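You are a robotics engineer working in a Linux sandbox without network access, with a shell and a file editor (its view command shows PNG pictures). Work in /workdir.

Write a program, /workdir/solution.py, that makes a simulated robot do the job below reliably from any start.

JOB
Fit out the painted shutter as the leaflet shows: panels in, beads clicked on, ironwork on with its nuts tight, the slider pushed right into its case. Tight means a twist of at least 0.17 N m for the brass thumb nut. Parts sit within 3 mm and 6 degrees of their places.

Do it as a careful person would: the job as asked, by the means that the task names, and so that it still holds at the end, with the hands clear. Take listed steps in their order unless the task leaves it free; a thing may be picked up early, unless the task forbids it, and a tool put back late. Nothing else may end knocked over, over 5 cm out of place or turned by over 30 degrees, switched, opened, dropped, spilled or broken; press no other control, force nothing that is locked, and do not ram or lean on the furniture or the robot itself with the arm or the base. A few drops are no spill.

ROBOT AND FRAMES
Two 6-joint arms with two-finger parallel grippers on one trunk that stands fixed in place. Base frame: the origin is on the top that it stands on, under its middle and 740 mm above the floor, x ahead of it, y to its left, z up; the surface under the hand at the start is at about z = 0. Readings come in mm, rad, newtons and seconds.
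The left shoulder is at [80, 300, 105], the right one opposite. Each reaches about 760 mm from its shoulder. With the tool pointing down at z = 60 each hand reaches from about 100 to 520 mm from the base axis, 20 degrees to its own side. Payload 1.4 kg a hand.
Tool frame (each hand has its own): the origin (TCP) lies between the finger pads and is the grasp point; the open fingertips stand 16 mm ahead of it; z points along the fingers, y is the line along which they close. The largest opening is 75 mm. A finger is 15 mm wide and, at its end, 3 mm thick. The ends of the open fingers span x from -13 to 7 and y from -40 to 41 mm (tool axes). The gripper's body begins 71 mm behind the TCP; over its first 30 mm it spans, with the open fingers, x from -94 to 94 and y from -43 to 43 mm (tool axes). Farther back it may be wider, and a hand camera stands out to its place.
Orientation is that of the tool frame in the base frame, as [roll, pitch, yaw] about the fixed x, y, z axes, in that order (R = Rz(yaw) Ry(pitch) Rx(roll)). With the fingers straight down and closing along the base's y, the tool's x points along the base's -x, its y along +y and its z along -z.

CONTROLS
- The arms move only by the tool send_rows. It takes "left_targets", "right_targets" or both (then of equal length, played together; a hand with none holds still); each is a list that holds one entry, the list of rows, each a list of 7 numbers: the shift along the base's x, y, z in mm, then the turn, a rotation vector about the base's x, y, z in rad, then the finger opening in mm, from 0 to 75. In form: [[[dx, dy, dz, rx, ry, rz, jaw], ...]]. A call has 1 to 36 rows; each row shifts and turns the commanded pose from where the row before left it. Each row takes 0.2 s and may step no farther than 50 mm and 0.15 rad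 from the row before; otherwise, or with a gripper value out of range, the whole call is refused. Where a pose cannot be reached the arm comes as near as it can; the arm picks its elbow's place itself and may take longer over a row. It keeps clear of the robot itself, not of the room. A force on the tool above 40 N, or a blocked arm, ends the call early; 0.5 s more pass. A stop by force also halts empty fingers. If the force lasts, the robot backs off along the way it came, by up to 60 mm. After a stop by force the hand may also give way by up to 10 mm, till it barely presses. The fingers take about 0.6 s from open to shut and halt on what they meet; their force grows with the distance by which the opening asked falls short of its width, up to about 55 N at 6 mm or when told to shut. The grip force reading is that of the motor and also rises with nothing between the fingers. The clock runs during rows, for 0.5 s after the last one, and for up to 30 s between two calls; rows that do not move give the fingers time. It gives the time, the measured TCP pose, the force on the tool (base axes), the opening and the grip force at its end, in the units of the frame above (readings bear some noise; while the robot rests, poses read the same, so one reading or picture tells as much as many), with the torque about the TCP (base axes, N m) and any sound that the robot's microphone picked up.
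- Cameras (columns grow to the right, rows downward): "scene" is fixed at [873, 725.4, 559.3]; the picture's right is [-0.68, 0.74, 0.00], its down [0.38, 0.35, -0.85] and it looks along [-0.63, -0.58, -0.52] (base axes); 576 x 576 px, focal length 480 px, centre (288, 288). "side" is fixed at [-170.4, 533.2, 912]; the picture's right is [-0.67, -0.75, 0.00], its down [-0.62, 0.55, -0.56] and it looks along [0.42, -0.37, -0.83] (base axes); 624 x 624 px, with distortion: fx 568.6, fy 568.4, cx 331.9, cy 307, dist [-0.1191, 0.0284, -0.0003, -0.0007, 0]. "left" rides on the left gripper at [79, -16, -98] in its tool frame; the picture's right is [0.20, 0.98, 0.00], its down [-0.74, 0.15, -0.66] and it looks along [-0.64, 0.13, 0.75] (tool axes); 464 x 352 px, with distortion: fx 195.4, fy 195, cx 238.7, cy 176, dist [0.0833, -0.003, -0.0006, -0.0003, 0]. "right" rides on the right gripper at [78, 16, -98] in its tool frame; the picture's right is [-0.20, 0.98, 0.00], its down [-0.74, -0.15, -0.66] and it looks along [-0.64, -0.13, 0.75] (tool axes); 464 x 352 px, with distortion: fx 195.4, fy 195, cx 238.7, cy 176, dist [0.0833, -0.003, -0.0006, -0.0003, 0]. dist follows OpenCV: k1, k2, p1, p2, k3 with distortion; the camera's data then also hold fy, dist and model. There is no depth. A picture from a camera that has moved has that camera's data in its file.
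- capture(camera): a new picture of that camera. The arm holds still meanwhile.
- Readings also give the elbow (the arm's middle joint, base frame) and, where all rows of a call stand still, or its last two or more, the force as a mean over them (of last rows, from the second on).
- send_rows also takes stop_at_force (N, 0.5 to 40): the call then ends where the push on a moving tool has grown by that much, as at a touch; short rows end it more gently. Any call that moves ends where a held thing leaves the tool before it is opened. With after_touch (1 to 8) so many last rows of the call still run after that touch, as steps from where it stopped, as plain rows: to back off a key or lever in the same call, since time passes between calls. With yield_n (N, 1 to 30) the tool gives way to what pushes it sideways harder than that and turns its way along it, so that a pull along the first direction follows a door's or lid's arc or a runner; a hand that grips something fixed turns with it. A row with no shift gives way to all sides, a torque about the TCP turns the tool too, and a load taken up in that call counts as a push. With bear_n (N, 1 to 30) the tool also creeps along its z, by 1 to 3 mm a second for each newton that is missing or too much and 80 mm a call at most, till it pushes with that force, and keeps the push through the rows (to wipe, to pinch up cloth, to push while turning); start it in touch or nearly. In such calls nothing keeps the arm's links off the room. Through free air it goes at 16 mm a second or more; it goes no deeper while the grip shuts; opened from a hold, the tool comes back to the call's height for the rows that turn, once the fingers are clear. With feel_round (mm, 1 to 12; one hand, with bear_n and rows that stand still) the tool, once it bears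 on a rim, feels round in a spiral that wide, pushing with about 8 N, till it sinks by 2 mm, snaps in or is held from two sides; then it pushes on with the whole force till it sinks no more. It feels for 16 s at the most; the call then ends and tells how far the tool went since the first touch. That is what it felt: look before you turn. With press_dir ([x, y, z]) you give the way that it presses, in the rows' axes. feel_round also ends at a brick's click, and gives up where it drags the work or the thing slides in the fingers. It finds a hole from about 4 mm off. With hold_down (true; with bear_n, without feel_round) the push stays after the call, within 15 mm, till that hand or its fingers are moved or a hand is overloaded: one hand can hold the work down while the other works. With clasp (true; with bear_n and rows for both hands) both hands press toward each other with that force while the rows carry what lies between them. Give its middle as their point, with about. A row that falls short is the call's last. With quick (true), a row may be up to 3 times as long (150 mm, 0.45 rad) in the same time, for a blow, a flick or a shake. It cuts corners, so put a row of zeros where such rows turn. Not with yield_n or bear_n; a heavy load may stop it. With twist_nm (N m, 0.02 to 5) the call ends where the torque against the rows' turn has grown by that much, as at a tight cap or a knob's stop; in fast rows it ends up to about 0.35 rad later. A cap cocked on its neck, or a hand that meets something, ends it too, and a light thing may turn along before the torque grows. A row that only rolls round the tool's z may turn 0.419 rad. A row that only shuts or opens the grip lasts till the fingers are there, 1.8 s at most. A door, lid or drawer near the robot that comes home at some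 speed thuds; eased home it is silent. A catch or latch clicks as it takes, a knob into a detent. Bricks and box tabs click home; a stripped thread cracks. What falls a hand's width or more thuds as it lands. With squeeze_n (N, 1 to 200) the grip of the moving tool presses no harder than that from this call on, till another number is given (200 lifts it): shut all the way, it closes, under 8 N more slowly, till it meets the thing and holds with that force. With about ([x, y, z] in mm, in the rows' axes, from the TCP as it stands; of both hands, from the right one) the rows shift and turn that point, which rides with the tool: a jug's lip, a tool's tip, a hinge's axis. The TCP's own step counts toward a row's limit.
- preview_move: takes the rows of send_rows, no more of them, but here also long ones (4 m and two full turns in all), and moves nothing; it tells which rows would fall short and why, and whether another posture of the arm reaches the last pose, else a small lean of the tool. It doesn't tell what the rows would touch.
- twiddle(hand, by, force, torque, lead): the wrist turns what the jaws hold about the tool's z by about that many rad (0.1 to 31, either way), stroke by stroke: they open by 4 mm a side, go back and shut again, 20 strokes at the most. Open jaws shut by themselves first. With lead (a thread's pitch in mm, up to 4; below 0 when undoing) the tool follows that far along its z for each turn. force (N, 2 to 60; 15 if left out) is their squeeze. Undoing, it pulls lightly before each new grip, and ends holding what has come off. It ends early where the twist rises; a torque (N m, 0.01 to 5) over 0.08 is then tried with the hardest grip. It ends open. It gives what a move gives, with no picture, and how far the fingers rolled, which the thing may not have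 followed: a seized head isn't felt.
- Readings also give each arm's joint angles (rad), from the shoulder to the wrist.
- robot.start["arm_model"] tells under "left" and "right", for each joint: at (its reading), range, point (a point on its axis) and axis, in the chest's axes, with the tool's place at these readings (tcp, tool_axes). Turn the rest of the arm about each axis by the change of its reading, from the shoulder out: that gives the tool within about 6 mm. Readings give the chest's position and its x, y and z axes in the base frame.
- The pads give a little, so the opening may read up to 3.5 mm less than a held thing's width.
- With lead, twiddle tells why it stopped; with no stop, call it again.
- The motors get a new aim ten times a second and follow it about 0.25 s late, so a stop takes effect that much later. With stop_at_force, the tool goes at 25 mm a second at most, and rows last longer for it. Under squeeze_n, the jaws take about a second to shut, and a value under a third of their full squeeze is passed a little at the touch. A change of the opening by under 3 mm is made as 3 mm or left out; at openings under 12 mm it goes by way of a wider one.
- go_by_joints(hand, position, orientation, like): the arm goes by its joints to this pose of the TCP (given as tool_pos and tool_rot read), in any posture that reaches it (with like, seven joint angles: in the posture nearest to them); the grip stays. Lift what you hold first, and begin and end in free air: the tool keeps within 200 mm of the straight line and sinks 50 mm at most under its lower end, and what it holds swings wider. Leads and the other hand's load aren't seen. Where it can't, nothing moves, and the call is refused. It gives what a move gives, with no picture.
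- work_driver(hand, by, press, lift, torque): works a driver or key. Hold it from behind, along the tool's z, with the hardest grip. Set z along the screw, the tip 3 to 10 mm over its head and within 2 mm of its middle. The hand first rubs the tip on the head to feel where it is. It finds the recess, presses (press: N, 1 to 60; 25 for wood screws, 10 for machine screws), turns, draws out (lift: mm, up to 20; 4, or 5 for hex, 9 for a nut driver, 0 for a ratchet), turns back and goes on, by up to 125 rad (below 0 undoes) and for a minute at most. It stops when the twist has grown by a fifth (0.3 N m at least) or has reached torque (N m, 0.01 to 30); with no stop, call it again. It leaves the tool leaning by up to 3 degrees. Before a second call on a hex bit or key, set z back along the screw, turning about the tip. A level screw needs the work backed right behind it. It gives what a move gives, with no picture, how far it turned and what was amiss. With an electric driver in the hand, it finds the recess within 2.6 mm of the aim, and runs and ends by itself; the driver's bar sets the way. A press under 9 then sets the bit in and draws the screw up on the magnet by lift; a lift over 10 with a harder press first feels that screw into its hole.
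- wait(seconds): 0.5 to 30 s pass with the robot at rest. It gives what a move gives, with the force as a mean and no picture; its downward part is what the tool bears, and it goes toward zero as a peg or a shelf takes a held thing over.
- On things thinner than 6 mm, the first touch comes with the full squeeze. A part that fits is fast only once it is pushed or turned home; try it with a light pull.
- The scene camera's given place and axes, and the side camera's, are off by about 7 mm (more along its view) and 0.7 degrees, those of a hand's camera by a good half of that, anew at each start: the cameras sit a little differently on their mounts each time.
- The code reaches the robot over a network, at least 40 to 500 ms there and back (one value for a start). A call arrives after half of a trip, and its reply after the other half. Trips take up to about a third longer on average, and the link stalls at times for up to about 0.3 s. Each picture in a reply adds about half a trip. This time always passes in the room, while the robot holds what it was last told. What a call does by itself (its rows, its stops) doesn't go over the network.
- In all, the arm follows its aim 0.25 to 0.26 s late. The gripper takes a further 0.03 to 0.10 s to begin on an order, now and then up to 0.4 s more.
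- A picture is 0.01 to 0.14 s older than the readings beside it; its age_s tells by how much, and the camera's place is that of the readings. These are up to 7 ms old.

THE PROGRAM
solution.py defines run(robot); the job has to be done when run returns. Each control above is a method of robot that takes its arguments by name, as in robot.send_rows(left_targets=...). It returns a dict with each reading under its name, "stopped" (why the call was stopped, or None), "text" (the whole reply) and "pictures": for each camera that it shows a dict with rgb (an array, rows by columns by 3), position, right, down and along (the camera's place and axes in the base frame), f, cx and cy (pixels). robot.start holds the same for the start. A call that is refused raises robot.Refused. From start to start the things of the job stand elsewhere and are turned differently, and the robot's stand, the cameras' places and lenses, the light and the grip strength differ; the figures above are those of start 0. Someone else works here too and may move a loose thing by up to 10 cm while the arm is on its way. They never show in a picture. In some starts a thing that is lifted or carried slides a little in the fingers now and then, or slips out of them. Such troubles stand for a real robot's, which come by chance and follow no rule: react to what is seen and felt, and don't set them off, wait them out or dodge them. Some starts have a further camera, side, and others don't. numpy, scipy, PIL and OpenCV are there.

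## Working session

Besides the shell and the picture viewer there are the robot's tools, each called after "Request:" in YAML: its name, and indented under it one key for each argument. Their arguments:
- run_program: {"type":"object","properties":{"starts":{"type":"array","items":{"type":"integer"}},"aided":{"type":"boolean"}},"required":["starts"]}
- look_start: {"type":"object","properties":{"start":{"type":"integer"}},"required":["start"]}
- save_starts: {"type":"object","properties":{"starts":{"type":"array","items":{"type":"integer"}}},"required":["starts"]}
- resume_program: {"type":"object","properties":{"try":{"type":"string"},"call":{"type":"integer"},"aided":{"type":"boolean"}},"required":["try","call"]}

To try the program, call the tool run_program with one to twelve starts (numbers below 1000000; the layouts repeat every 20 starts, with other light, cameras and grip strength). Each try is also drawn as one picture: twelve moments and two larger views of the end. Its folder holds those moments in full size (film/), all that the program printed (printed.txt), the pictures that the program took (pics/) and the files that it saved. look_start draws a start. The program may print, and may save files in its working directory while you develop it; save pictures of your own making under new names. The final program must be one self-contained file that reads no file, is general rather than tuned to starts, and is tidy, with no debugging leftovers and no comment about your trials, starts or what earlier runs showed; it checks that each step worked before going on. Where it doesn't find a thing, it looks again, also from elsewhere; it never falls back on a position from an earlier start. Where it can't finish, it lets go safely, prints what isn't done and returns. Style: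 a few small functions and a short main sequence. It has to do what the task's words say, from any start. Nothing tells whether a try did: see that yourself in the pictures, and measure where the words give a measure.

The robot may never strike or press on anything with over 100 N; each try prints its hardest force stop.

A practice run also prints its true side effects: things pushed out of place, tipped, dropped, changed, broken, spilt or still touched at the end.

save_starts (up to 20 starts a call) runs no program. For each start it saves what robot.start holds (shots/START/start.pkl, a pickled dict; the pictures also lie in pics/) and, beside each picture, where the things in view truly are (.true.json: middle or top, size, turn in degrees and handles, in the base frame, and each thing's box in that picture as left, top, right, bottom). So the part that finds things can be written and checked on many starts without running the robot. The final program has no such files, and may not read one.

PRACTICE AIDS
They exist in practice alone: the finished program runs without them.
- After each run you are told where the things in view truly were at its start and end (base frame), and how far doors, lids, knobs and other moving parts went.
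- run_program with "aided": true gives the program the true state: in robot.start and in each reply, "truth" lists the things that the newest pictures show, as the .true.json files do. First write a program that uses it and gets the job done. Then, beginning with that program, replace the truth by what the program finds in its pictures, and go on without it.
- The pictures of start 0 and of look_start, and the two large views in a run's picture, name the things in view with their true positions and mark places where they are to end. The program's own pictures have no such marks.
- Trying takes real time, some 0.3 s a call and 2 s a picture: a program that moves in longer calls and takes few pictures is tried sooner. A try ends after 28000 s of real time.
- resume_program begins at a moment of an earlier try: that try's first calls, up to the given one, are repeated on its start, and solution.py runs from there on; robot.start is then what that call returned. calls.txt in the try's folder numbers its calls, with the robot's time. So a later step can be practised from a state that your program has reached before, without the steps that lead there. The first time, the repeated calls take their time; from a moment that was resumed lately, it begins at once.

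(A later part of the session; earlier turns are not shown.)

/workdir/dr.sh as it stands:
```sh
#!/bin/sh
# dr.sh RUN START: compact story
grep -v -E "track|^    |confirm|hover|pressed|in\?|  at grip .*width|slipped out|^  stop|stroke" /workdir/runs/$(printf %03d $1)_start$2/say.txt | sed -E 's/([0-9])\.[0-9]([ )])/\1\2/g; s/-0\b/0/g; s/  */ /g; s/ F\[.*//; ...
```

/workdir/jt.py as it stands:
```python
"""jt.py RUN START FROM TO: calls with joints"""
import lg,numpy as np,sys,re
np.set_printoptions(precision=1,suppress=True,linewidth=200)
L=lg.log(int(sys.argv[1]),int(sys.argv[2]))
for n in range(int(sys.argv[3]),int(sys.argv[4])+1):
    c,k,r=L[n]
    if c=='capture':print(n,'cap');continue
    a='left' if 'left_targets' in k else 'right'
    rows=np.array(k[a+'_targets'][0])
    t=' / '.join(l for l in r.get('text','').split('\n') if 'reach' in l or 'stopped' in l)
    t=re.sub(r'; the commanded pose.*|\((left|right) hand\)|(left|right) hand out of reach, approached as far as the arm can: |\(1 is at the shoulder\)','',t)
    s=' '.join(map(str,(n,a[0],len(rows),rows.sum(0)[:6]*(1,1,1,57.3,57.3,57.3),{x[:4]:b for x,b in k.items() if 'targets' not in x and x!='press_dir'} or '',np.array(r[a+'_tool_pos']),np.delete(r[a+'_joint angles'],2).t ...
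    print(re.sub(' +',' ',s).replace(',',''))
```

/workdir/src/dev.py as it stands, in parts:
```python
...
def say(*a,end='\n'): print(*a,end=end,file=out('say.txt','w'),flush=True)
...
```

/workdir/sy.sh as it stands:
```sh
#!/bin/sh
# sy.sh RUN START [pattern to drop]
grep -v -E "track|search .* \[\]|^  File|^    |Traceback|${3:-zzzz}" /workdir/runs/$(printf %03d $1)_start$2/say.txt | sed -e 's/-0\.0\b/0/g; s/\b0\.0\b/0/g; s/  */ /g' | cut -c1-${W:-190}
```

Request:
run_program:
  starts: [75,40,41,44,46,47,48,49,52,57,58,59]

```text
start 75: the program ran to its end; ended at 1468 s after 1103 calls; force stops 10, the hardest at 55 N; side effects: none; picture: runs/016_start75/film.png
truly, at the start (base frame, mm): orange shutter panel middle [176.0, 522.0, 20.0], turned 70.0 degrees; orange shutter panel middle [311.0, 497.0, 20.0], turned -90.0 degrees; black shutter hinge middle [432.0, 510.0, 17.0], turned -90.0 degrees; black shutter hinge middle [452.0, 404.0, 17.0], turned -169.0 degrees; black bow handle middle [462.0, 220.0, 31.0], turned -90.0 degrees; black tower bolt case middle [462.0, 11.0, 18.0], turned -90.0 degrees; tower bolt slider middle [462.0, -202.0, 26.0], turned -90.0 degrees; long teal bead strip middle [252.0, -190.0, 16.0], turned -90.0 degrees; long teal bead strip middle [300.0, -190.0, 16.0], turned -90.0 degrees; long teal bead strip middle [348.0, -190.0, 16.0], turned -90.0 degrees; long teal bead strip middle [396.0, -190.0, 16.0], turned -90.0 degrees; short teal bead strip middle [189.0, 405.0, 16.0], turned -90.0 degrees; short teal bead strip middle [189.0, 358.0, 16.0], turned -90.0 degrees; short teal bead strip middle [224.0, 646.0, 7.0], turned 46.0 degrees; short teal bead strip middle [311.0, 358.0, 16.0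], turned -90.0 degrees; brass thumb nut middle [174.0, -252.0, 19.0], turned -166.0 degrees
truly, at the end (base frame, mm): orange shutter panel middle [277.0, 29.0, 38.0], turned -90.0 degrees; orange shutter panel middle [276.0, 199.0, 38.0], turned -90.0 degrees; black shutter hinge middle [432.0, 510.0, 17.0], turned -90.0 degrees; black shutter hinge middle [452.0, 404.0, 17.0], turned -169.0 degrees; black bow handle middle [462.0, 220.0, 31.0], turned -90.0 degrees; black tower bolt case middle [462.0, 11.0, 18.0], turned -90.0 degrees; tower bolt slider middle [462.0, -203.0, 26.0], turned -90.0 degrees; long teal bead strip middle [227.0, 199.0, 44.0], turned -90.0 degrees; long teal bead strip middle [327.0, 29.0, 44.0], turned -90.0 degrees; long teal bead strip middle [327.0, 199.0, 44.0], turned -90.0 degrees; long teal bead strip middle [227.0, 29.0, 44.0], turned -90.0 degrees; short teal bead strip middle [259.0, 323.0, 16.0], turned -90.0 degrees; short teal bead strip middle [277.0, 89.0, 44.0], turned -90.0 degrees; short teal bead strip middle [224.0, 646.0, 7.0], turned 46.0 degrees; short teal bead strip middle [277.0, -31.0, 44.0], turned -90.0 degrees; brass thumb nut middle [174.0, -252.0, 19.0], turned -166.0 degrees
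Stopped before a short bead was fitted: the hand does not get to it.
Not done: short bead, short bead, hinge, hinge, case, handle, nut, nut, nut, nut, nut, slider

start 40: the program ran to its end; ended at 2004 s after 1509 calls; force stops 0; side effects: none; picture: runs/016_start40/film.png
truly, at the start (base frame, mm): orange shutter panel middle [219.0, 464.0, 20.0], turned -128.0 degrees; orange shutter panel middle [364.0, 495.0, 20.0], turned 170.0 degrees; black shutter hinge middle [495.0, 479.0, 17.0], turned 46.0 degrees; black shutter hinge middle [512.0, 339.0, 17.0], turned 35.0 degrees; black bow handle middle [512.0, 170.0, 31.0], turned -90.0 degrees; black tower bolt case middle [512.0, -39.0, 18.0], turned -90.0 degrees; tower bolt slider middle [512.0, -252.0, 26.0], turned -90.0 degrees; long teal bead strip middle [302.0, -240.0, 16.0], turned -90.0 degrees; long teal bead strip middle [350.0, -240.0, 16.0], turned -90.0 degrees; long teal bead strip middle [398.0, -240.0, 16.0], turned -90.0 degrees; long teal bead strip middle [446.0, -240.0, 16.0], turned -90.0 degrees; short teal bead strip middle [206.0, 350.0, 16.0], turned -86.0 degrees; short teal bead strip middle [239.0, 308.0, 16.0], turned -90.0 degrees; short teal bead strip middle [394.0, 374.0, 16.0], turned -43.0 degrees; short teal bead strip middle [361.0, 308.0, 16.0], turned -90.0 degrees; brass thumb nut middle [215.0, -307.0, 19.0], turned 72.0 degrees
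truly, at the end (base frame, mm): orange shutter panel middle [327.0, 150.0, 38.0], turned 90.0 degrees; orange shutter panel middle [327.0, -19.0, 38.0], turned 90.0 degrees; black shutter hinge middle [430.0, 190.0, 45.0], turned -90.0 degrees; black shutter hinge middle [429.0, -61.0, 45.0], turned -90.0 degrees; black bow handle middle [235.0, 160.0, 59.0], turned 90.0 degrees; black tower bolt case middle [233.0, -49.0, 46.0], turned -90.0 degrees; tower bolt slider middle [233.0, -85.0, 58.0], turned -90.0 degrees; long teal bead strip middle [277.0, 150.0, 44.0], turned -90.0 degrees; long teal bead strip middle [377.0, -20.0, 44.0], turned -90.0 degrees; long teal bead strip middle [377.0, 150.0, 44.0], turned -90.0 degrees; long teal bead strip middle [277.0, -20.0, 44.0], turned -90.0 degrees; short teal bead strip middle [327.0, 90.0, 44.0], turned -90.0 degrees; short teal bead strip middle [327.0, 40.0, 44.0], turned -91.0 degrees; short teal bead strip middle [327.0, 210.0, 44.0], turned -91.0 degrees; short teal bead strip middle [327.0, -80.0, 44.0], turned -91.0 degrees; brass thumb nut middle [415.0, 190.0, 51.0], turned 110.0 degrees
The shutter is fitted out.

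start 41: the program ran to its end; ended at 2388 s after 2405 calls; force stops 0; side effects: none; picture: runs/016_start41/film.png
truly, at the start (base frame, mm): orange shutter panel middle [239.0, 397.0, 20.0], turned -90.0 degrees; orange shutter panel middle [361.0, 397.0, 20.0], turned -90.0 degrees; black shutter hinge middle [475.0, 443.0, 17.0], turned -69.0 degrees; black shutter hinge middle [482.0, 302.0, 17.0], turned -90.0 degrees; black bow handle middle [479.0, 127.0, 31.0], turned -89.0 degrees; black tower bolt case middle [512.0, -89.0, 18.0], turned -90.0 degrees; tower bolt slider middle [512.0, -302.0, 26.0], turned -90.0 degrees; long teal bead strip middle [302.0, -290.0, 16.0], turned -90.0 degrees; long teal bead strip middle [350.0, -290.0, 16.0], turned -90.0 degrees; long teal bead strip middle [398.0, -290.0, 16.0], turned -90.0 degrees; long teal bead strip middle [446.0, -290.0, 16.0], turned -90.0 degrees; short teal bead strip middle [239.0, 305.0, 16.0], turned -90.0 degrees; short teal bead strip middle [126.0, 217.0, 7.0], turned 2.0 degrees; short teal bead strip middle [361.0, 305.0, 16.0], turned -90.0 degrees; short teal bead strip middle [361.0, 258.0, 16.0], turned -90.0 degrees; brass thumb nut middle [233.0, -347.0, 19.0], turned -36.0 degrees
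truly, at the end (base frame, mm): orange shutter panel middle [327.0, -70.0, 38.0], turned 90.0 degrees; orange shutter panel middle [327.0, 100.0, 38.0], turned -90.0 degrees; black shutter hinge middle [431.0, 140.0, 45.0], turned -90.0 degrees; black shutter hinge middle [429.0, -110.0, 45.0], turned -90.0 degrees; black bow handle middle [235.0, 110.0, 59.0], turned -90.0 degrees; black tower bolt case middle [233.0, -99.0, 46.0], turned -90.0 degrees; tower bolt slider middle [233.0, -136.0, 58.0], turned -90.0 degrees; long teal bead strip middle [277.0, 100.0, 44.0], turned -90.0 degrees; long teal bead strip middle [377.0, -70.0, 44.0], turned -90.0 degrees; long teal bead strip middle [377.0, 100.0, 44.0], turned -90.0 degrees; long teal bead strip middle [277.0, -70.0, 44.0], turned -90.0 degrees; short teal bead strip middle [327.0, 160.0, 44.0], turned -91.0 degrees; short teal bead strip middle [327.0, -10.0, 45.0], turned -90.0 degrees; short teal bead strip middle [327.0, 40.0, 44.0], turned -91.0 degrees; short teal bead strip middle [327.0, -130.0, 44.0], turned 90.0 degrees; brass thumb nut middle [415.0, 140.0, 51.0], turned -2.0 degrees
The shutter is fitted out.

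start 44: the program ran to its end; ended at 1682 s after 1219 calls; force stops 0; side effects: none; picture: runs/016_start44/film.png
truly, at the start (base frame, mm): orange shutter panel middle [232.0, 390.0, 20.0], turned 81.0 degrees; orange shutter panel middle [361.0, 347.0, 20.0], turned -90.0 degrees; black shutter hinge middle [482.0, 360.0, 17.0], turned -90.0 degrees; black shutter hinge middle [482.0, 252.0, 17.0], turned -90.0 degrees; black bow handle middle [512.0, 70.0, 31.0], turned -90.0 degrees; black tower bolt case middle [512.0, -139.0, 18.0], turned -90.0 degrees; tower bolt slider middle [512.0, -352.0, 26.0], turned -90.0 degrees; long teal bead strip middle [302.0, -340.0, 16.0], turned -90.0 degrees; long teal bead strip middle [350.0, -340.0, 16.0], turned -90.0 degrees; long teal bead strip middle [398.0, -340.0, 16.0], turned -90.0 degrees; long teal bead strip middle [446.0, -340.0, 16.0], turned -90.0 degrees; short teal bead strip middle [239.0, 255.0, 16.0], turned -90.0 degrees; short teal bead strip middle [239.0, 208.0, 16.0], turned -90.0 degrees; short teal bead strip middle [361.0, 255.0, 16.0], turned -90.0 degrees; short teal bead strip middle [361.0, 208.0, 16.0], turned -90.0 degrees; brass thumb nut middle [240.0, -398.0, 19.0], turned -56.0 degrees
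truly, at the end (base frame, mm): orange shutter panel middle [326.0, -120.0, 38.0], turned -90.0 degrees; orange shutter panel middle [327.0, 51.0, 38.0], turned -90.0 degrees; black shutter hinge middle [429.0, 90.0, 45.0], turned -90.0 degrees; black shutter hinge middle [430.0, -159.0, 45.0], turned -90.0 degrees; black bow handle middle [234.0, 60.0, 59.0], turned -90.0 degrees; black tower bolt case middle [234.0, -148.0, 46.0], turned -90.0 degrees; tower bolt slider middle [233.0, -184.0, 58.0], turned -90.0 degrees; long teal bead strip middle [277.0, 51.0, 44.0], turned -90.0 degrees; long teal bead strip middle [377.0, -120.0, 44.0], turned -90.0 degrees; long teal bead strip middle [377.0, 50.0, 44.0], turned -90.0 degrees; long teal bead strip middle [277.0, -119.0, 44.0], turned -90.0 degrees; short teal bead strip middle [327.0, 111.0, 44.0], turned -91.0 degrees; short teal bead strip middle [327.0, -59.0, 44.0], turned -90.0 degrees; short teal bead strip middle [327.0, -9.0, 44.0], turned -90.0 degrees; short teal bead strip middle [327.0, -179.0, 44.0], turned 91.0 degrees; brass thumb nut middle [415.0, 90.0, 51.0], turned 41.0 degrees
The shutter is fitted out.

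start 46: the program ran to its end; ended at 1548 s after 1207 calls; force stops 0; side effects: none; picture: runs/016_start46/film.png
truly, at the start (base frame, mm): orange shutter panel middle [216.0, 501.0, 20.0], turned 58.0 degrees; orange shutter panel middle [361.0, 447.0, 20.0], turned -90.0 degrees; black shutter hinge middle [482.0, 460.0, 17.0], turned -90.0 degrees; black shutter hinge middle [471.0, 336.0, 17.0], turned -54.0 degrees; black bow handle middle [512.0, 170.0, 31.0], turned -90.0 degrees; black tower bolt case middle [512.0, -39.0, 18.0], turned -90.0 degrees; tower bolt slider middle [512.0, -252.0, 26.0], turned -90.0 degrees; long teal bead strip middle [302.0, -240.0, 16.0], turned -90.0 degrees; long teal bead strip middle [350.0, -240.0, 16.0], turned -90.0 degrees; long teal bead strip middle [398.0, -240.0, 16.0], turned -90.0 degrees; long teal bead strip middle [446.0, -240.0, 16.0], turned -90.0 degrees; short teal bead strip middle [222.0, 323.0, 16.0], turned -165.0 degrees; short teal bead strip middle [124.0, 180.0, 7.0], turned -3.0 degrees; short teal bead strip middle [361.0, 355.0, 16.0], turned -90.0 degrees; short teal bead strip middle [308.0, 305.0, 16.0], turned 69.0 degrees; brass thumb nut middle [257.0, -327.0, 19.0], turned -2.0 degrees
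truly, at the end (base frame, mm): orange shutter panel middle [327.0, -19.0, 38.0], turned -90.0 degrees; orange shutter panel middle [327.0, 150.0, 38.0], turned 90.0 degrees; black shutter hinge middle [431.0, 190.0, 45.0], turned -90.0 degrees; black shutter hinge middle [430.0, -61.0, 45.0], turned -90.0 degrees; black bow handle middle [235.0, 160.0, 59.0], turned 90.0 degrees; black tower bolt case middle [233.0, -49.0, 46.0], turned -90.0 degrees; tower bolt slider middle [233.0, -85.0, 58.0], turned -90.0 degrees; long teal bead strip middle [277.0, 150.0, 44.0], turned -90.0 degrees; long teal bead strip middle [377.0, -20.0, 44.0], turned -90.0 degrees; long teal bead strip middle [377.0, 150.0, 44.0], turned -90.0 degrees; long teal bead strip middle [277.0, -20.0, 44.0], turned -90.0 degrees; short teal bead strip middle [327.0, 90.0, 44.0], turned 89.0 degrees; short teal bead strip middle [327.0, -80.0, 44.0], turned -91.0 degrees; short teal bead strip middle [327.0, 210.0, 44.0], turned -91.0 degrees; short teal bead strip middle [327.0, 40.0, 44.0], turned 89.0 degrees; brass thumb nut middle [234.0, 241.0, 51.0], turned 99.0 degrees
The shutter is fitted out.

start 47: the program ran to its end; ended at 1669 s after 1337 calls; force stops 0; side effects: none; picture: runs/016_start47/film.png
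truly, at the start (base frame, mm): orange shutter panel middle [208.0, 423.0, 20.0], turned 74.0 degrees; orange shutter panel middle [366.0, 539.0, 11.0], turned 154.0 degrees; black shutter hinge middle [492.0, 421.0, 17.0], turned 175.0 degrees; black shutter hinge middle [482.0, 302.0, 17.0], turned -90.0 degrees; black bow handle middle [512.0, 120.0, 31.0], turned -90.0 degrees; black tower bolt case middle [512.0, -89.0, 18.0], turned -90.0 degrees; tower bolt slider middle [512.0, -302.0, 26.0], turned -90.0 degrees; long teal bead strip middle [302.0, -290.0, 16.0], turned -90.0 degrees; long teal bead strip middle [350.0, -290.0, 16.0], turned -90.0 degrees; long teal bead strip middle [398.0, -290.0, 16.0], turned -90.0 degrees; long teal bead strip middle [446.0, -290.0, 16.0], turned -90.0 degrees; short teal bead strip middle [239.0, 305.0, 16.0], turned -90.0 degrees; short teal bead strip middle [239.0, 258.0, 16.0], turned -90.0 degrees; short teal bead strip middle [361.0, 305.0, 16.0], turned -90.0 degrees; short teal bead strip middle [361.0, 367.0, 16.0], turned -100.0 degrees; brass thumb nut middle [253.0, -367.0, 19.0], turned 82.0 degrees
truly, at the end (base frame, mm): orange shutter panel middle [327.0, 100.0, 38.0], turned -90.0 degrees; orange shutter panel middle [327.0, -69.0, 38.0], turned 90.0 degrees; black shutter hinge middle [430.0, 140.0, 45.0], turned -90.0 degrees; black shutter hinge middle [429.0, -110.0, 45.0], turned -90.0 degrees; black bow handle middle [235.0, 110.0, 59.0], turned 90.0 degrees; black tower bolt case middle [233.0, -98.0, 46.0], turned -90.0 degrees; tower bolt slider middle [233.0, -135.0, 58.0], turned -91.0 degrees; long teal bead strip middle [277.0, 100.0, 44.0], turned -90.0 degrees; long teal bead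 strip middle [377.0, -70.0, 44.0], turned -90.0 degrees; long teal bead strip middle [377.0, 100.0, 44.0], turned -90.0 degrees; long teal bead strip middle [277.0, -70.0, 44.0], turned -90.0 degrees; short teal bead strip middle [327.0, 40.0, 44.0], turned -91.0 degrees; short teal bead strip middle [327.0, -130.0, 44.0], turned 89.0 degrees; short teal bead strip middle [327.0, -10.0, 44.0], turned -90.0 degrees; short teal bead strip middle [327.0, 160.0, 44.0], turned -91.0 degrees; brass thumb nut middle [415.0, 140.0, 51.0], turned 117.0 degrees
The shutter is fitted out.

start 48: the program ran to its end; ended at 2155 s after 1428 calls; force stops 0; side effects: none; picture: runs/016_start48/film.png
truly, at the start (base frame, mm): orange shutter panel middle [239.0, 497.0, 20.0], turned -90.0 degrees; orange shutter panel middle [361.0, 497.0, 20.0], turned -90.0 degrees; black shutter hinge middle [477.0, 497.0, 17.0], turned 163.0 degrees; black shutter hinge middle [482.0, 402.0, 17.0], turned -90.0 degrees; black bow handle middle [512.0, 220.0, 31.0], turned -90.0 degrees; black tower bolt case middle [512.0, 11.0, 18.0], turned -90.0 degrees; tower bolt slider middle [496.0, -153.0, 26.0], turned 94.0 degrees; long teal bead strip middle [302.0, -190.0, 16.0], turned -90.0 degrees; long teal bead strip middle [350.0, -190.0, 16.0], turned -90.0 degrees; long teal bead strip middle [398.0, -190.0, 16.0], turned -90.0 degrees; long teal bead strip middle [446.0, -190.0, 16.0], turned -90.0 degrees; short teal bead strip middle [239.0, 405.0, 16.0], turned -90.0 degrees; short teal bead strip middle [239.0, 358.0, 16.0], turned -90.0 degrees; short teal bead strip middle [361.0, 405.0, 16.0], turned -90.0 degrees; short teal bead strip middle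 [398.0, 643.0, 7.0], turned 92.0 degrees; brass thumb nut middle [231.0, -319.0, 19.0], turned 16.0 degrees
truly, at the end (base frame, mm): orange shutter panel middle [327.0, 31.0, 38.0], turned 90.0 degrees; orange shutter panel middle [327.0, 200.0, 38.0], turned -90.0 degrees; black shutter hinge middle [431.0, 240.0, 45.0], turned -90.0 degrees; black shutter hinge middle [429.0, -11.0, 45.0], turned -91.0 degrees; black bow handle middle [235.0, 210.0, 59.0], turned 90.0 degrees; black tower bolt case middle [234.0, 2.0, 46.0], turned -90.0 degrees; tower bolt slider middle [234.0, -35.0, 58.0], turned -90.0 degrees; long teal bead strip middle [277.0, 200.0, 44.0], turned -90.0 degrees; long teal bead strip middle [377.0, 200.0, 44.0], turned -90.0 degrees; long teal bead strip middle [377.0, 30.0, 44.0], turned -90.0 degrees; long teal bead strip middle [277.0, 30.0, 44.0], turned -90.0 degrees; short teal bead strip middle [327.0, 140.0, 44.0], turned -91.0 degrees; short teal bead strip middle [327.0, -30.0, 44.0], turned -91.0 degrees; short teal bead strip middle [327.0, 90.0, 44.0], turned -91.0 degrees; short teal bead strip middle [327.0, 260.0, 44.0], turned 89.0 degrees; brass thumb nut middle [234.0, 131.0, 51.0], turned 35.0 degrees
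The shutter is fitted out.

start 49: the program ran to its end; ended at 1563 s after 1328 calls; force stops 0; side effects: none; picture: runs/016_start49/film.png
truly, at the start (base frame, mm): orange shutter panel middle [217.0, 445.0, 20.0], turned -22.0 degrees; orange shutter panel middle [361.0, 447.0, 20.0], turned -90.0 degrees; black shutter hinge middle [488.0, 503.0, 17.0], turned 69.0 degrees; black shutter hinge middle [495.0, 362.0, 17.0], turned 90.0 degrees; black bow handle middle [512.0, 170.0, 31.0], turned -90.0 degrees; black tower bolt case middle [512.0, -39.0, 18.0], turned -90.0 degrees; tower bolt slider middle [512.0, -252.0, 26.0], turned -90.0 degrees; long teal bead strip middle [302.0, -240.0, 16.0], turned -90.0 degrees; long teal bead strip middle [350.0, -240.0, 16.0], turned -90.0 degrees; long teal bead strip middle [398.0, -240.0, 16.0], turned -90.0 degrees; long teal bead strip middle [446.0, -240.0, 16.0], turned -90.0 degrees; short teal bead strip middle [239.0, 355.0, 16.0], turned -90.0 degrees; short teal bead strip middle [239.0, 308.0, 16.0], turned -90.0 degrees; short teal bead strip middle [361.0, 355.0, 16.0], turned -90.0 degrees; short teal bead strip middle [361.0, 308.0, 16.0], turned -90.0 degrees; brass thumb nut middle [210.0, -331.0, 19.0], turned 176.0 degrees
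truly, at the end (base frame, mm): orange shutter panel middle [327.0, -20.0, 38.0], turned -90.0 degrees; orange shutter panel middle [327.0, 150.0, 38.0], turned 90.0 degrees; black shutter hinge middle [430.0, 189.0, 45.0], turned -90.0 degrees; black shutter hinge middle [429.0, -61.0, 45.0], turned -90.0 degrees; black bow handle middle [235.0, 160.0, 59.0], turned 90.0 degrees; black tower bolt case middle [233.0, -49.0, 46.0], turned -90.0 degrees; tower bolt slider middle [233.0, -85.0, 58.0], turned -91.0 degrees; long teal bead strip middle [277.0, 150.0, 44.0], turned -90.0 degrees; long teal bead strip middle [377.0, -20.0, 44.0], turned -90.0 degrees; long teal bead strip middle [377.0, 150.0, 44.0], turned -90.0 degrees; long teal bead strip middle [277.0, -20.0, 44.0], turned -90.0 degrees; short teal bead strip middle [327.0, 210.0, 44.0], turned -91.0 degrees; short teal bead strip middle [327.0, 40.0, 44.0], turned -91.0 degrees; short teal bead strip middle [327.0, 90.0, 44.0], turned -91.0 degrees; short teal bead strip middle [327.0, -80.0, 44.0], turned -91.0 degrees; brass thumb nut middle [234.0, 241.0, 51.0], turned -147.0 degrees
The shutter is fitted out.

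start 52: the program ran to its end; ended at 1693 s after 1175 calls; force stops 0; side effects: none; picture: runs/016_start52/film.png
truly, at the start (base frame, mm): orange shutter panel middle [209.0, 361.0, 20.0], turned -10.0 degrees; orange shutter panel middle [351.0, 386.0, 20.0], turned -89.0 degrees; black shutter hinge middle [508.0, 380.0, 17.0], turned -77.0 degrees; black shutter hinge middle [500.0, 225.0, 17.0], turned 75.0 degrees; black bow handle middle [512.0, 70.0, 31.0], turned -90.0 degrees; black tower bolt case middle [512.0, -139.0, 18.0], turned -90.0 degrees; tower bolt slider middle [511.0, -318.0, 26.0], turned -103.0 degrees; long teal bead strip middle [302.0, -340.0, 16.0], turned -90.0 degrees; long teal bead strip middle [350.0, -340.0, 16.0], turned -90.0 degrees; long teal bead strip middle [398.0, -340.0, 16.0], turned -90.0 degrees; long teal bead strip middle [446.0, -340.0, 16.0], turned -90.0 degrees; short teal bead strip middle [239.0, 255.0, 16.0], turned -90.0 degrees; short teal bead strip middle [110.0, 129.0, 7.0], turned 81.0 degrees; short teal bead strip middle [399.0, 276.0, 16.0], turned -19.0 degrees; short teal bead strip middle [361.0, 208.0, 16.0], turned -90.0 degrees; brass thumb nut middle [227.0, -448.0, 19.0], turned 141.0 degrees
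truly, at the end (base frame, mm): orange shutter panel middle [327.0, 50.0, 38.0], turned -90.0 degrees; orange shutter panel middle [326.0, -120.0, 38.0], turned 90.0 degrees; black shutter hinge middle [429.0, 90.0, 45.0], turned -90.0 degrees; black shutter hinge middle [429.0, -160.0, 45.0], turned -90.0 degrees; black bow handle middle [235.0, 59.0, 59.0], turned -90.0 degrees; black tower bolt case middle [233.0, -149.0, 46.0], turned -90.0 degrees; tower bolt slider middle [233.0, -186.0, 58.0], turned -90.0 degrees; long teal bead strip middle [277.0, 50.0, 44.0], turned -90.0 degrees; long teal bead strip middle [377.0, -120.0, 44.0], turned -90.0 degrees; long teal bead strip middle [377.0, 50.0, 44.0], turned -90.0 degrees; long teal bead strip middle [277.0, -120.0, 44.0], turned -90.0 degrees; short teal bead strip middle [327.0, -10.0, 44.0], turned -91.0 degrees; short teal bead strip middle [327.0, -180.0, 44.0], turned -90.0 degrees; short teal bead strip middle [327.0, 110.0, 44.0], turned -91.0 degrees; short teal bead strip middle [327.0, -60.0, 44.0], turned -90.0 degrees; brass thumb nut middle [234.0, 140.0, 51.0], turned 166.0 degrees
The shutter is fitted out.

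start 57: the program ran to its end; ended at 1694 s after 1563 calls; force stops 0; side effects: none; picture: runs/016_start57/film.png
truly, at the start (base frame, mm): orange shutter panel middle [221.0, 202.0, 20.0], turned -170.0 degrees; orange shutter panel middle [370.0, 241.0, 17.0], turned -113.0 degrees; black shutter hinge middle [511.0, 201.0, 17.0], turned 68.0 degrees; black shutter hinge middle [481.0, 85.0, 17.0], turned 68.0 degrees; black bow handle middle [512.0, -130.0, 31.0], turned -90.0 degrees; black tower bolt case middle [512.0, -339.0, 18.0], turned -90.0 degrees; tower bolt slider middle [512.0, -552.0, 26.0], turned -90.0 degrees; long teal bead strip middle [302.0, -540.0, 16.0], turned -90.0 degrees; long teal bead strip middle [350.0, -540.0, 16.0], turned -90.0 degrees; long teal bead strip middle [398.0, -540.0, 16.0], turned -90.0 degrees; long teal bead strip middle [446.0, -540.0, 16.0], turned -90.0 degrees; short teal bead strip middle [140.0, -69.0, 12.0], turned -81.0 degrees; short teal bead strip middle [207.0, 7.0, 16.0], turned -100.0 degrees; short teal bead strip middle [361.0, 55.0, 16.0], turned -90.0 degrees; short teal bead strip middle [361.0, 8.0, 16.0], turned -90.0 degrees; brass thumb nut middle [238.0, -663.0, 19.0], turned -151.0 degrees
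truly, at the end (base frame, mm): orange shutter panel middle [327.0, -150.0, 38.0], turned 90.0 degrees; orange shutter panel middle [326.0, -320.0, 38.0], turned -90.0 degrees; black shutter hinge middle [430.0, -109.0, 45.0], turned -90.0 degrees; black shutter hinge middle [430.0, -360.0, 45.0], turned -90.0 degrees; black bow handle middle [235.0, -140.0, 59.0], turned -90.0 degrees; black tower bolt case middle [233.0, -349.0, 46.0], turned -90.0 degrees; tower bolt slider middle [233.0, -385.0, 58.0], turned -90.0 degrees; long teal bead strip middle [277.0, -149.0, 44.0], turned 90.0 degrees; long teal bead strip middle [377.0, -320.0, 44.0], turned -90.0 degrees; long teal bead strip middle [377.0, -150.0, 44.0], turned -90.0 degrees; long teal bead strip middle [277.0, -319.0, 44.0], turned -90.0 degrees; short teal bead strip middle [327.0, -380.0, 44.0], turned -90.0 degrees; short teal bead strip middle [327.0, -210.0, 44.0], turned 90.0 degrees; short teal bead strip middle [327.0, -90.0, 44.0], turned -89.0 degrees; short teal bead strip middle [327.0, -260.0, 44.0], turned -90.0 degrees; brass thumb nut middle [234.0, -219.0, 51.0], turned -94.0 degrees
The shutter is fitted out.

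start 58: the program ran to its end; ended at 1810 s after 1529 calls; force stops 0; side effects: none; picture: runs/016_start58/film.png
truly, at the start (base frame, mm): orange shutter panel middle [230.0, 480.0, 20.0], turned -112.0 degrees; orange shutter panel middle [377.0, 543.0, 20.0], turned -15.0 degrees; black shutter hinge middle [506.0, 500.0, 17.0], turned 92.0 degrees; black shutter hinge middle [482.0, 402.0, 17.0], turned -90.0 degrees; black bow handle middle [512.0, 220.0, 31.0], turned -90.0 degrees; black tower bolt case middle [512.0, 11.0, 18.0], turned -90.0 degrees; tower bolt slider middle [512.0, -202.0, 26.0], turned -90.0 degrees; long teal bead strip middle [302.0, -190.0, 16.0], turned -90.0 degrees; long teal bead strip middle [350.0, -190.0, 16.0], turned -90.0 degrees; long teal bead strip middle [398.0, -190.0, 16.0], turned -90.0 degrees; long teal bead strip middle [446.0, -190.0, 16.0], turned -90.0 degrees; short teal bead strip middle [218.0, 389.0, 16.0], turned -90.0 degrees; short teal bead strip middle [239.0, 358.0, 16.0], turned -90.0 degrees; short teal bead strip middle [360.0, 427.0, 16.0], turned 133.0 degrees; short teal bead strip middle [390.0, 355.0, 16.0], turned 80.0 degrees; brass thumb nut middle [264.0, -241.0, 19.0], turned -175.0 degrees
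truly, at the end (base frame, mm): orange shutter panel middle [327.0, 200.0, 38.0], turned -90.0 degrees; orange shutter panel middle [327.0, 31.0, 38.0], turned -90.0 degrees; black shutter hinge middle [430.0, 240.0, 45.0], turned -90.0 degrees; black shutter hinge middle [430.0, -9.0, 45.0], turned -90.0 degrees; black bow handle middle [234.0, 210.0, 59.0], turned 90.0 degrees; black tower bolt case middle [234.0, 1.0, 46.0], turned -90.0 degrees; tower bolt slider middle [234.0, -36.0, 58.0], turned -90.0 degrees; long teal bead strip middle [277.0, 200.0, 44.0], turned -90.0 degrees; long teal bead strip middle [377.0, 30.0, 44.0], turned -90.0 degrees; long teal bead strip middle [377.0, 200.0, 44.0], turned -90.0 degrees; long teal bead strip middle [277.0, 30.0, 44.0], turned -90.0 degrees; short teal bead strip middle [327.0, 140.0, 44.0], turned -91.0 degrees; short teal bead strip middle [327.0, 90.0, 44.0], turned -91.0 degrees; short teal bead strip middle [327.0, 260.0, 44.0], turned 89.0 degrees; short teal bead strip middle [327.0, -30.0, 44.0], turned 90.0 degrees; brass thumb nut middle [415.0, 240.0, 51.0], turned -47.0 degrees
The shutter is fitted out.

start 59: the program ran to its end; ended at 2370 s after 2596 calls; force stops 0; side effects: none; picture: runs/016_start59/film.png
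truly, at the start (base frame, mm): orange shutter panel middle [239.0, 447.0, 20.0], turned -90.0 degrees; orange shutter panel middle [361.0, 447.0, 20.0], turned -90.0 degrees; black shutter hinge middle [472.0, 486.0, 17.0], turned 167.0 degrees; black shutter hinge middle [476.0, 332.0, 17.0], turned 112.0 degrees; black bow handle middle [512.0, 170.0, 31.0], turned -90.0 degrees; black tower bolt case middle [512.0, -39.0, 18.0], turned -90.0 degrees; tower bolt slider middle [512.0, -252.0, 26.0], turned -90.0 degrees; long teal bead strip middle [302.0, -240.0, 16.0], turned -90.0 degrees; long teal bead strip middle [350.0, -240.0, 16.0], turned -90.0 degrees; long teal bead strip middle [398.0, -240.0, 16.0], turned -90.0 degrees; long teal bead strip middle [446.0, -240.0, 16.0], turned -90.0 degrees; short teal bead strip middle [160.0, 220.0, 9.0], turned 7.0 degrees; short teal bead strip middle [239.0, 308.0, 16.0], turned -90.0 degrees; short teal bead strip middle [361.0, 355.0, 16.0], turned -90.0 degrees; short teal bead strip middle [361.0, 308.0, 16.0], turned -90.0 degrees; brass thumb nut middle [233.0, -331.0, 19.0], turned 96.0 degrees
truly, at the end (base frame, mm): orange shutter panel middle [327.0, -20.0, 38.0], turned 90.0 degrees; orange shutter panel middle [327.0, 150.0, 38.0], turned 90.0 degrees; black shutter hinge middle [430.0, 190.0, 45.0], turned -91.0 degrees; black shutter hinge middle [429.0, -59.0, 45.0], turned -90.0 degrees; black bow handle middle [235.0, 160.0, 59.0], turned 90.0 degrees; black tower bolt case middle [233.0, -48.0, 46.0], turned -90.0 degrees; tower bolt slider middle [233.0, -84.0, 58.0], turned -90.0 degrees; long teal bead strip middle [277.0, 150.0, 44.0], turned -90.0 degrees; long teal bead strip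 middle [377.0, 150.0, 44.0], turned -90.0 degrees; long teal bead strip middle [277.0, -20.0, 44.0], turned -90.0 degrees; long teal bead strip middle [377.0, -20.0, 44.0], turned -90.0 degrees; short teal bead strip middle [327.0, -80.0, 44.0], turned 90.0 degrees; short teal bead strip middle [327.0, 90.0, 44.0], turned -91.0 degrees; short teal bead strip middle [327.0, 210.0, 44.0], turned -91.0 degrees; short teal bead strip middle [327.0, 40.0, 44.0], turned -91.0 degrees; brass thumb nut middle [234.0, 241.0, 51.0], turned 145.0 degrees
The shutter is fitted out.
```

```bash
cd /workdir; cat > su.sh <<'E'
#!/bin/sh
for d in runs/$(printf %03d $1)_start*; do printf "%s cpu%s:" ${d##*start} "$(tail -1 $d/say.txt | cut -d' ' -f6)"; grep -o -E "TROUBLE [0-9]+ [a-z ]{14}|ASTRAY|CAUGHT|SLID|  search" $d/say.txt | sed -E 's/TROUBLE [0-9]+ //' | sort | uniq -c | tr '\n' ';' | sed 's/  */ /g'; echo; done
E
chmod +x su.sh; ./su.sh 16; W=130 ./dr.sh 16 75 | sed -n '/^short/,$p' | head -24
```

```text
40 cpu166: 4 SLID; 1 it does not go; 1 it slipped out;
41 cpu180: 3 SLID; 2 it does not go; 1 it lies otherw;
44 cpu177: 2 SLID;
46 cpu158: 3 SLID;
47 cpu148: 5 SLID;
48 cpu248: 2 ASTRAY; 1 SLID; 2 it does not si; 1 it has turned ; 1 it lies otherw;
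49 cpu148: 1 SLID; 1 it lies otherw;
52 cpu222: 3 SLID; 5 it lies otherw;
57 cpu179: 2 SLID; 1 it slipped out;
58 cpu191: 4 SLID; 1 it lies otherw; 1 it slipped out;
59 cpu253: 1 search; 1 ASTRAY; 1 SLID; 1 it does not si;
75 cpu303: 1 SLID; 1 it slipped out; 1 the grip faile; 22 the hand does ;
short bead 223 left tilt 0 cost 0 (34 243 9 0 0 0) -> (0 -145 36 0 0 0)
 ok 253 0.74
short bead 253 left tilt -10 cost 0 (-87 243 8 0 0 0) -> (0 -25 36 0 0 0)
 ok 283 0.77
short bead 283 left tilt 0 cost 0 (-87 290 8 0 0 0) -> (0 25 36 0 0 0)
 locate 0.80 299 short bead 3 (-18 210 8 0 0 0)
short bead 299 left tilt 0 cost 13 (-18 210 8 0 0 0) -> (0 240 9 0 0 0)
 TROUBLE 311 the grip failed
 locate 0.86 319 short bead 3 (-18 209 9 1 0 0)
short bead 319 left tilt 0 cost 15 (-18 209 9 1 0 0) -> (0 240 9 0 0 0)
 at grip (0 0 -16 0 0 0) TROUBLE 327 the hand does not get to it
 locate 0.87 334 short bead 3 (-18 209 9 1 0 0)
short bead 334 left tilt 0 cost 15 (-18 209 9 1 0 0) -> (0 25 36 0 0 0)
 at grip (0 0 -24 0 0 0) TROUBLE 341 the hand does not get to it
 locate 0.87 349 short bead 3 (-18 209 9 1 0 0)
short bead 349 left tilt 0 cost 15 (-18 209 9 1 0 0) -> (0 240 9 0 0 0)
 at grip (0 -1 -16 0 0 0) TROUBLE 356 the hand does not get to it
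 locate 0.84 363 short bead 3 (-18 209 9 1 0 0)
short bead 363 left tilt 20 cost 15 (-18 209 9 1 0 0) -> (0 240 9 0 0 0)
 at grip (-1 -3 -17 0 0 0) TROUBLE 371 the hand does not get to it
 locate 0.87 379 short bead 3 (-18 209 9 1 0 0)
short bead 379 left tilt 20 cost 16 (-18 209 9 1 0 0) -> (0 240 9 0 0 0)
 at grip (0 -3 -17 0 0 0) TROUBLE 387 the hand does not get to it
 locate 0.90 394 short bead 3 (-18 209 9 1 0 0)
```

```bash
cd /workdir && python jt.py 16 75 289 293 | cut -c1-200; python rp.py 16 75 295,297,299 ; for s in 40 57 58; do W=130 ./sy.sh 16 $s 'confirm' | grep -A1 "slipped out" | sed -E 's/(locate [0-9.]+ [0-9]+ [a-z ]+[0-9]) [0-9. ]*/\1 /'; done; grep -h -A1 "slipped out" runs/0{08,10,11,12,14}_*/say.txt | grep locate | sed -E 's/(locate [0-9.]+ [0-9]+ [a-z ]+[0-9]) [0-9. ]*/\1 /' | cut -c1-100
```

```text
289 l 2 [ -0.3 -0.4 -17.6 -0.2 -0.1 0.2] {'stop': 20} [190.7 403.5 28.9] [-0.552 -0.173 2.375 0.955 1.557 -0.522] F [-0.3 -0.3 0.7] 30.0 
290 l 1 [0. 0. 0. 0. 0. 0.] [190.6 403.6 28.7] [-0.552 -0.173 2.377 0.955 1.557 -0.522] F [0.8 0.5 0.7] 17.2 
291 l 2 [ 0.2 -0.4 30.1 0. -0. -0. ] [191.4 403.1 57.4] [-0.546 -0.211 2.286 1.082 1.559 -0.522] F [0.3 1. 0.1] 17.2 
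292 l 11 [ 86. -261.8 33.1 -0. 1.5 -0.3] [278.4 262.8 91.1] [0.122 0.002 1.963 1.196 1.545 0.141] F [-1.9 -0.1 -0.2] 0.0 stopped in row 7 : the held thing left the tool
293 l 2 [ 0. -0.1 30.1 -0. -0. -0. ] [278.3 261.9 119.6] [0.124 -0.009 1.861 1.311 1.543 0.141] F [-0.2 0.4 0.3] 0.0 
 TROUBLE 106 it slipped out of the fingers F[-1.5 0.8 -0.1] w0.0 row 5: the held thing left the tool
 locate 0.92 113 long bead 3 (75.2 -302.5 8.3 -1.1 -1.3 90.1)
 TROUBLE 897 it slipped out of the fingers F[-0.2 0.2 -1.6] w0.0 row 8: the held thing left the tool
 locate 0.84 904 nut 3 (56.4 -334.1 8.7 -0.2 1.0 -1.5)
 TROUBLE 565 it slipped out of the fingers F[ 0.1 0.6 -1.1] w0.0 row 2: the held thing left the tool
 locate 0.80 573 nut 3 (-91.1 -240.8 8.7 -0.6 0.9 0.4)
  locate 640 nut 3 0.46 0.46 0.18 0.00 (88.3 135.8 66.4 122.6 31.3 -6.3)
  locate 707 nut 3 0.47 0.43 0.44 0.00 (77.1 133.3 63.6 77.6 86.7 14.7)
  locate 844 nut 3 0.47 0.48 0.57 0.00 (89.7 125.6 42.0 0.5 -1.6 -1.0)
  locate 925 nut 3 0.35 0.45 0.37 0.00 (94.6 120.3 47.7 0.1 -31.9 -144.6)
  locate 80 panel 3 0.22 0.79 0.79 0.02 (-7.0 311.9 20.4 -9.6 3.8 44.2)
  locate 591 nut 3 0.74 0.00 (-182.9 -161.3 -0.1 -0.4 -1.0 0.3)
  locate 610 nut 3 0.41 0.16 0.73 0.00 (-91.1 -102.6 54.9 -1.5 -1.2 -0.1)
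  locate 719 nut 3 0.76 0.32 0.75 0.00 (144.7 -296.7 14.2 59.2 -11.6 -22.6)
  locate 1073 nut 3 0.70 0.48 0.69 0.05 (88.7 -124.3 41.6 1.0 0.1 -0.2)
  locate 554 nut 3 0.84 0.36 0.30 0.01 (116.9 -323.4 8.5 1.6 -0.6 1.6)
  locate 318 short bead 3 0.87 0.02 (45.8 366.4 8.8 -0.8 -0.9 83.8)
  locate 392 hinge 3 0.87 0.39 (175.4 312.6 9.5 -0.0 -0.0 -93.3)
  locate 514 handle 3 0.11 0.19 0.48 0.00 (107.6 82.2 39.9 1.4 -1.6 92.7)
  locate 579 nut 3 0.63 0.50 0.42 0.00 (16.4 -47.0 47.8 70.3 68.5 68.0)
  locate 626 nut 3 0.44 0.12 0.54 0.00 (83.8 128.1 47.3 -0.2 5.5 135.7)
  locate 676 nut 3 0.42 0.26 0.47 0.01 (86.6 117.2 60.9 -30.1 124.5 111.9)
  locate 745 nut 3 0.84 0.84 0.58 0.00 (87.9 125.4 42.5 0.1 -0.6 -0.5)
  locate 804 nut 3 0.47 0.28 0.53 0.11 (81.0 127.9 49.8 11.7 17.5 60.7)
  locate 0.83 47 panel 3 (-52.7 347.1 9.6 0.2 0.2 114.3)
  locate 0.70 1333 slider 3 (181.3 -297.3 14.1 63.7 -62.4 -71.9)
  locate 0.77 808 nut 3 (-61.8 -370.7 14.8 25.3 -1.6 -38.1)
  locate 0.88 236 short bead 3 (35.3 243.1 8.7 0.8 -0.3 0.1)
  locate 0.84 1474 nut 3 (15.0 -264.9 8.6 -1.3 -0.3 -0.7)
  locate 0.88 138 long bead 3 (83.7 -7.8 37.1 -0.9 -0.8 89.9)
  locate 0.43 525 hinge 3 (196.7 -55.2 11.8 1.1 0.5 180.0)
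  locate 0.77 817 handle 3 (187.9 104.8 9.3 -0.6 -0.1 89.6)
  locate 0.38 541 hinge 3 (175.6 -108.9 12.2 -1.8 1.7 -178.9)
  locate 0.81 464 case 3 (164.8 -136.2 8.7 0.1 0.2 -92.3)
  locate 0.79 721 nut 3 (149.2 -291.0 8.0 0.9 -0.8 -0.4)
  locate 0.56 48 panel 3 (-118.8 395.6 9.1 -0.9 0.1 -11.2)
  locate 0.71 65 panel 3 (-101.6 389.5 8.7 -0.3 0.6 165.6)
  locate 0.77 115 panel 3 (86.5 153.2 56.4 -14.8 -177.5 18.3)
  locate 0.83 181 long bead 3 (111.5 -66.9 37.3 -2.4 -2.0 89.8)
  locate 0.80 270 long bead 3 (54.3 -224.9 28.9 16.3 10.5 -89.6)
  locate 0.80 388 short bead 3 (40.4 62.6 51.0 -4.8 -3.4 166.3)
  locate 0.84 479 short bead 3 (51.3 237.7 8.9 -1.2 -0.2 43.5)
  locate 0.67 530 hinge 3 (133.2 231.8 23.4 -15.0 19.9 74.7)
  locate 0.84 606 hinge 3 (176.9 383.3 9.1 -0.3 0.3 -78.7)
  locate 0.74 665 case 3 (71.6 -99.3 50.8 -0.2 0.4 -89.9)
  locate 0.74 686 case 3 (20.9 -94.1 50.5 -0.1 0.3 -90.5)
  locate 0.70 737 handle 3 (31.8 71.6 64.1 80.6 -81.5 -61.3)
  locate 0.74 785 handle 3 (3.5 213.1 39.3 8.8 148.4 71.0)
  locate 0.80 856 nut 3 (86.0 -417.0 7.6 1.4 0.8 -2.1)
  locate 0.74 873 nut 3 (106.9 -309.1 28.2 -41.0 -174.6 -0.5)
  locate 0.76 986 nut 3 (157.8 -379.5 28.4 -179.9 -0.3 0.6)
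  locate 0.79 49 panel 3 (51.4 331.1 17.7 -7.4 7.4 89.5)
  locate 0.23 100 panel 3 (-1.7 -85.2 27.7 -1.3 -1.3 89.7)
  locate 0.85 174 long bead 3 (115.3 -91.9 37.3 -1.9 -1.9 90.1)
  locate 0.85 253 long bead 3 (62.8 -168.8 36.9 -0.9 -1.2 80.1)
  locate 0.82 388 short bead 3 (-42.1 182.6 37.0 1.7 -0.3 0.1)
  locate 0.84 464 short bead 3 (-85.0 290.0 8.9 1.8 -0.5 0.3)
  locate 0.69 511 hinge 3 (-30.3 119.5 51.1 -0.2 0.1 75.2)
  locate 0.86 565 hinge 3 (134.3 299.7 9.0 -0.2 0.2 -156.0)
  locate 0.71 615 case 3 (116.8 -97.3 47.8 14.1 -14.9 -92.6)
  locate 0.62 634 case 3 (116.6 -96.5 47.9 -14.7 -14.3 90.5)
  locate 0.80 810 handle 3 (184.7 105.8 9.5 -0.4 -0.7 89.9)
  locate 0.81 828 handle 3 (184.7 106.2 9.4 -0.4 -0.7 90.3)
  locate 0.78 873 nut 3 (-191.8 -56.9 6.3 29.8 -69.2 -116.9)
  locate 0.81 957 nut 3 (116.6 -293.6 8.3 0.3 -0.3 0.9)
  locate 0.75 1004 nut 3 (-7.3 -183.1 48.5 67.1 72.0 72.6)
  locate 0.68 1098 nut 3 (22.2 -98.1 47.9 -7.3 43.9 -17.0)
  locate 0.82 51 panel 3 (46.7 349.2 16.4 -6.3 5.7 90.0)
  locate 0.80 94 panel 3 (29.0 -44.6 43.8 -0.1 0.0 -79.3)
  locate 0.75 146 long bead 3 (114.8 -165.6 37.8 -1.3 -1.3 91.6)
  locate 0.91 227 long bead 3 (23.9 -304.2 8.3 -0.2 -0.7 90.1)
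  locate 0.80 362 short bead 3 (14.5 -1.8 37.0 -0.7 0.2 -1.5)
  locate 0.81 438 short bead 3 (21.8 219.1 17.9 91.0 0.8 1.6)
  locate 0.79 798 hinge 3 (167.9 200.3 18.1 -10.5 5.6 -58.1)
  locate 0.84 849 hinge 3 (158.5 358.1 10.0 -0.2 0.3 -90.1)
  locate 0.77 899 case 3 (65.6 -80.5 51.0 -0.1 0.1 -89.1)
  locate 0.70 915 case 3 (-70.4 -101.6 50.6 0.2 0.0 -89.2)
  locate 0.75 960 handle 3 (94.1 74.3 52.3 -1.0 -1.4 58.2)
  locate 0.79 979 handle 3 (-46.2 83.5 51.3 -0.4 -0.4 82.3)
  locate 0.86 1044 nut 3 (-67.8 -358.3 8.3 1.6 -0.5 -1.0)
  locate 0.81 1114 nut 3 (92.1 -407.7 8.2 -0.2 0.7 -0.4)
  locate 0.75 47 panel 3 (19.7 156.6 42.4 -3.3 7.7 133.2)
  locate 0.86 92 panel 3 (-56.2 356.1 9.4 0.0 0.3 151.6)
  locate 0.87 142 long bead 3 (80.7 58.6 36.9 -1.6 -1.5 95.6)
  locate 0.82 228 long bead 3 (47.1 -258.0 23.7 7.6 -12.7 89.9)
  locate 0.82 335 short bead 3 (-62.4 222.3 8.5 -0.4 -0.1 -2.3)
  locate 0.88 407 short bead 3 (-14.4 190.3 36.8 -0.5 -0.3 -2.7)
  locate 0.82 450 hinge 3 (164.5 293.9 9.3 0.3 -0.2 89.9)
  locate 0.73 469 hinge 3 (174.0 233.2 11.9 -3.5 -0.3 71.5)
  locate 0.81 541 hinge 3 (160.6 364.7 9.6 0.5 0.0 38.6)
  locate 0.80 589 case 3 (186.4 -106.4 8.5 0.8 -1.0 -90.4)
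  locate 0.67 611 case 3 (6.6 -86.9 50.6 -0.1 0.1 -89.9)
  locate 0.75 661 handle 3 (-77.3 87.7 50.1 78.7 -77.7 -62.8)
  locate 0.80 700 handle 3 (-13.4 239.9 9.2 -0.1 0.0 5.8)
  locate 0.78 747 nut 3 (89.4 -418.3 7.3 1.7 0.8 112.2)
  locate 0.74 764 nut 3 (-165.2 -148.3 -0.2 -1.1 0.6 0.5)
  locate 0.77 815 nut 3 (98.3 -170.4 36.6 1.5 0.4 1.4)
  locate 0.78 856 nut 3 (-49.3 -367.2 14.0 36.5 59.7 106.1)
  locate 0.78 927 nut 3 (-29.7 -45.9 36.5 1.1 -0.2 95.4)
  locate 0.80 980 nut 3 (161.8 -387.7 8.0 1.3 0.6 3.7)
  locate 0.83 997 nut 3 (142.1 -311.6 8.6 1.5 -0.3 1.0)
  locate 0.70 1013 nut 3 (90.4 -190.1 42.0 -4.2 78.1 141.4)
  locate 0.61 1084 slider 3 (44.9 -266.5 13.6 61.5 -64.0 -74.2)
  locate 0.64 1126 slider 3 (-27.1 -245.1 8.7 -0.2 1.7 -162.9)
  locate 0.67 1142 slider 3 (-91.9 -275.9 8.0 -0.2 0.3 -92.4)
  locate 0.81 745 nut 3 (-215.9 -315.1 11.3 48.8 -93.9 -94.3)
  locate 0.84 203 long bead 3 (-49.8 -84.4 38.3 -1.4 -1.5 89.9)
```

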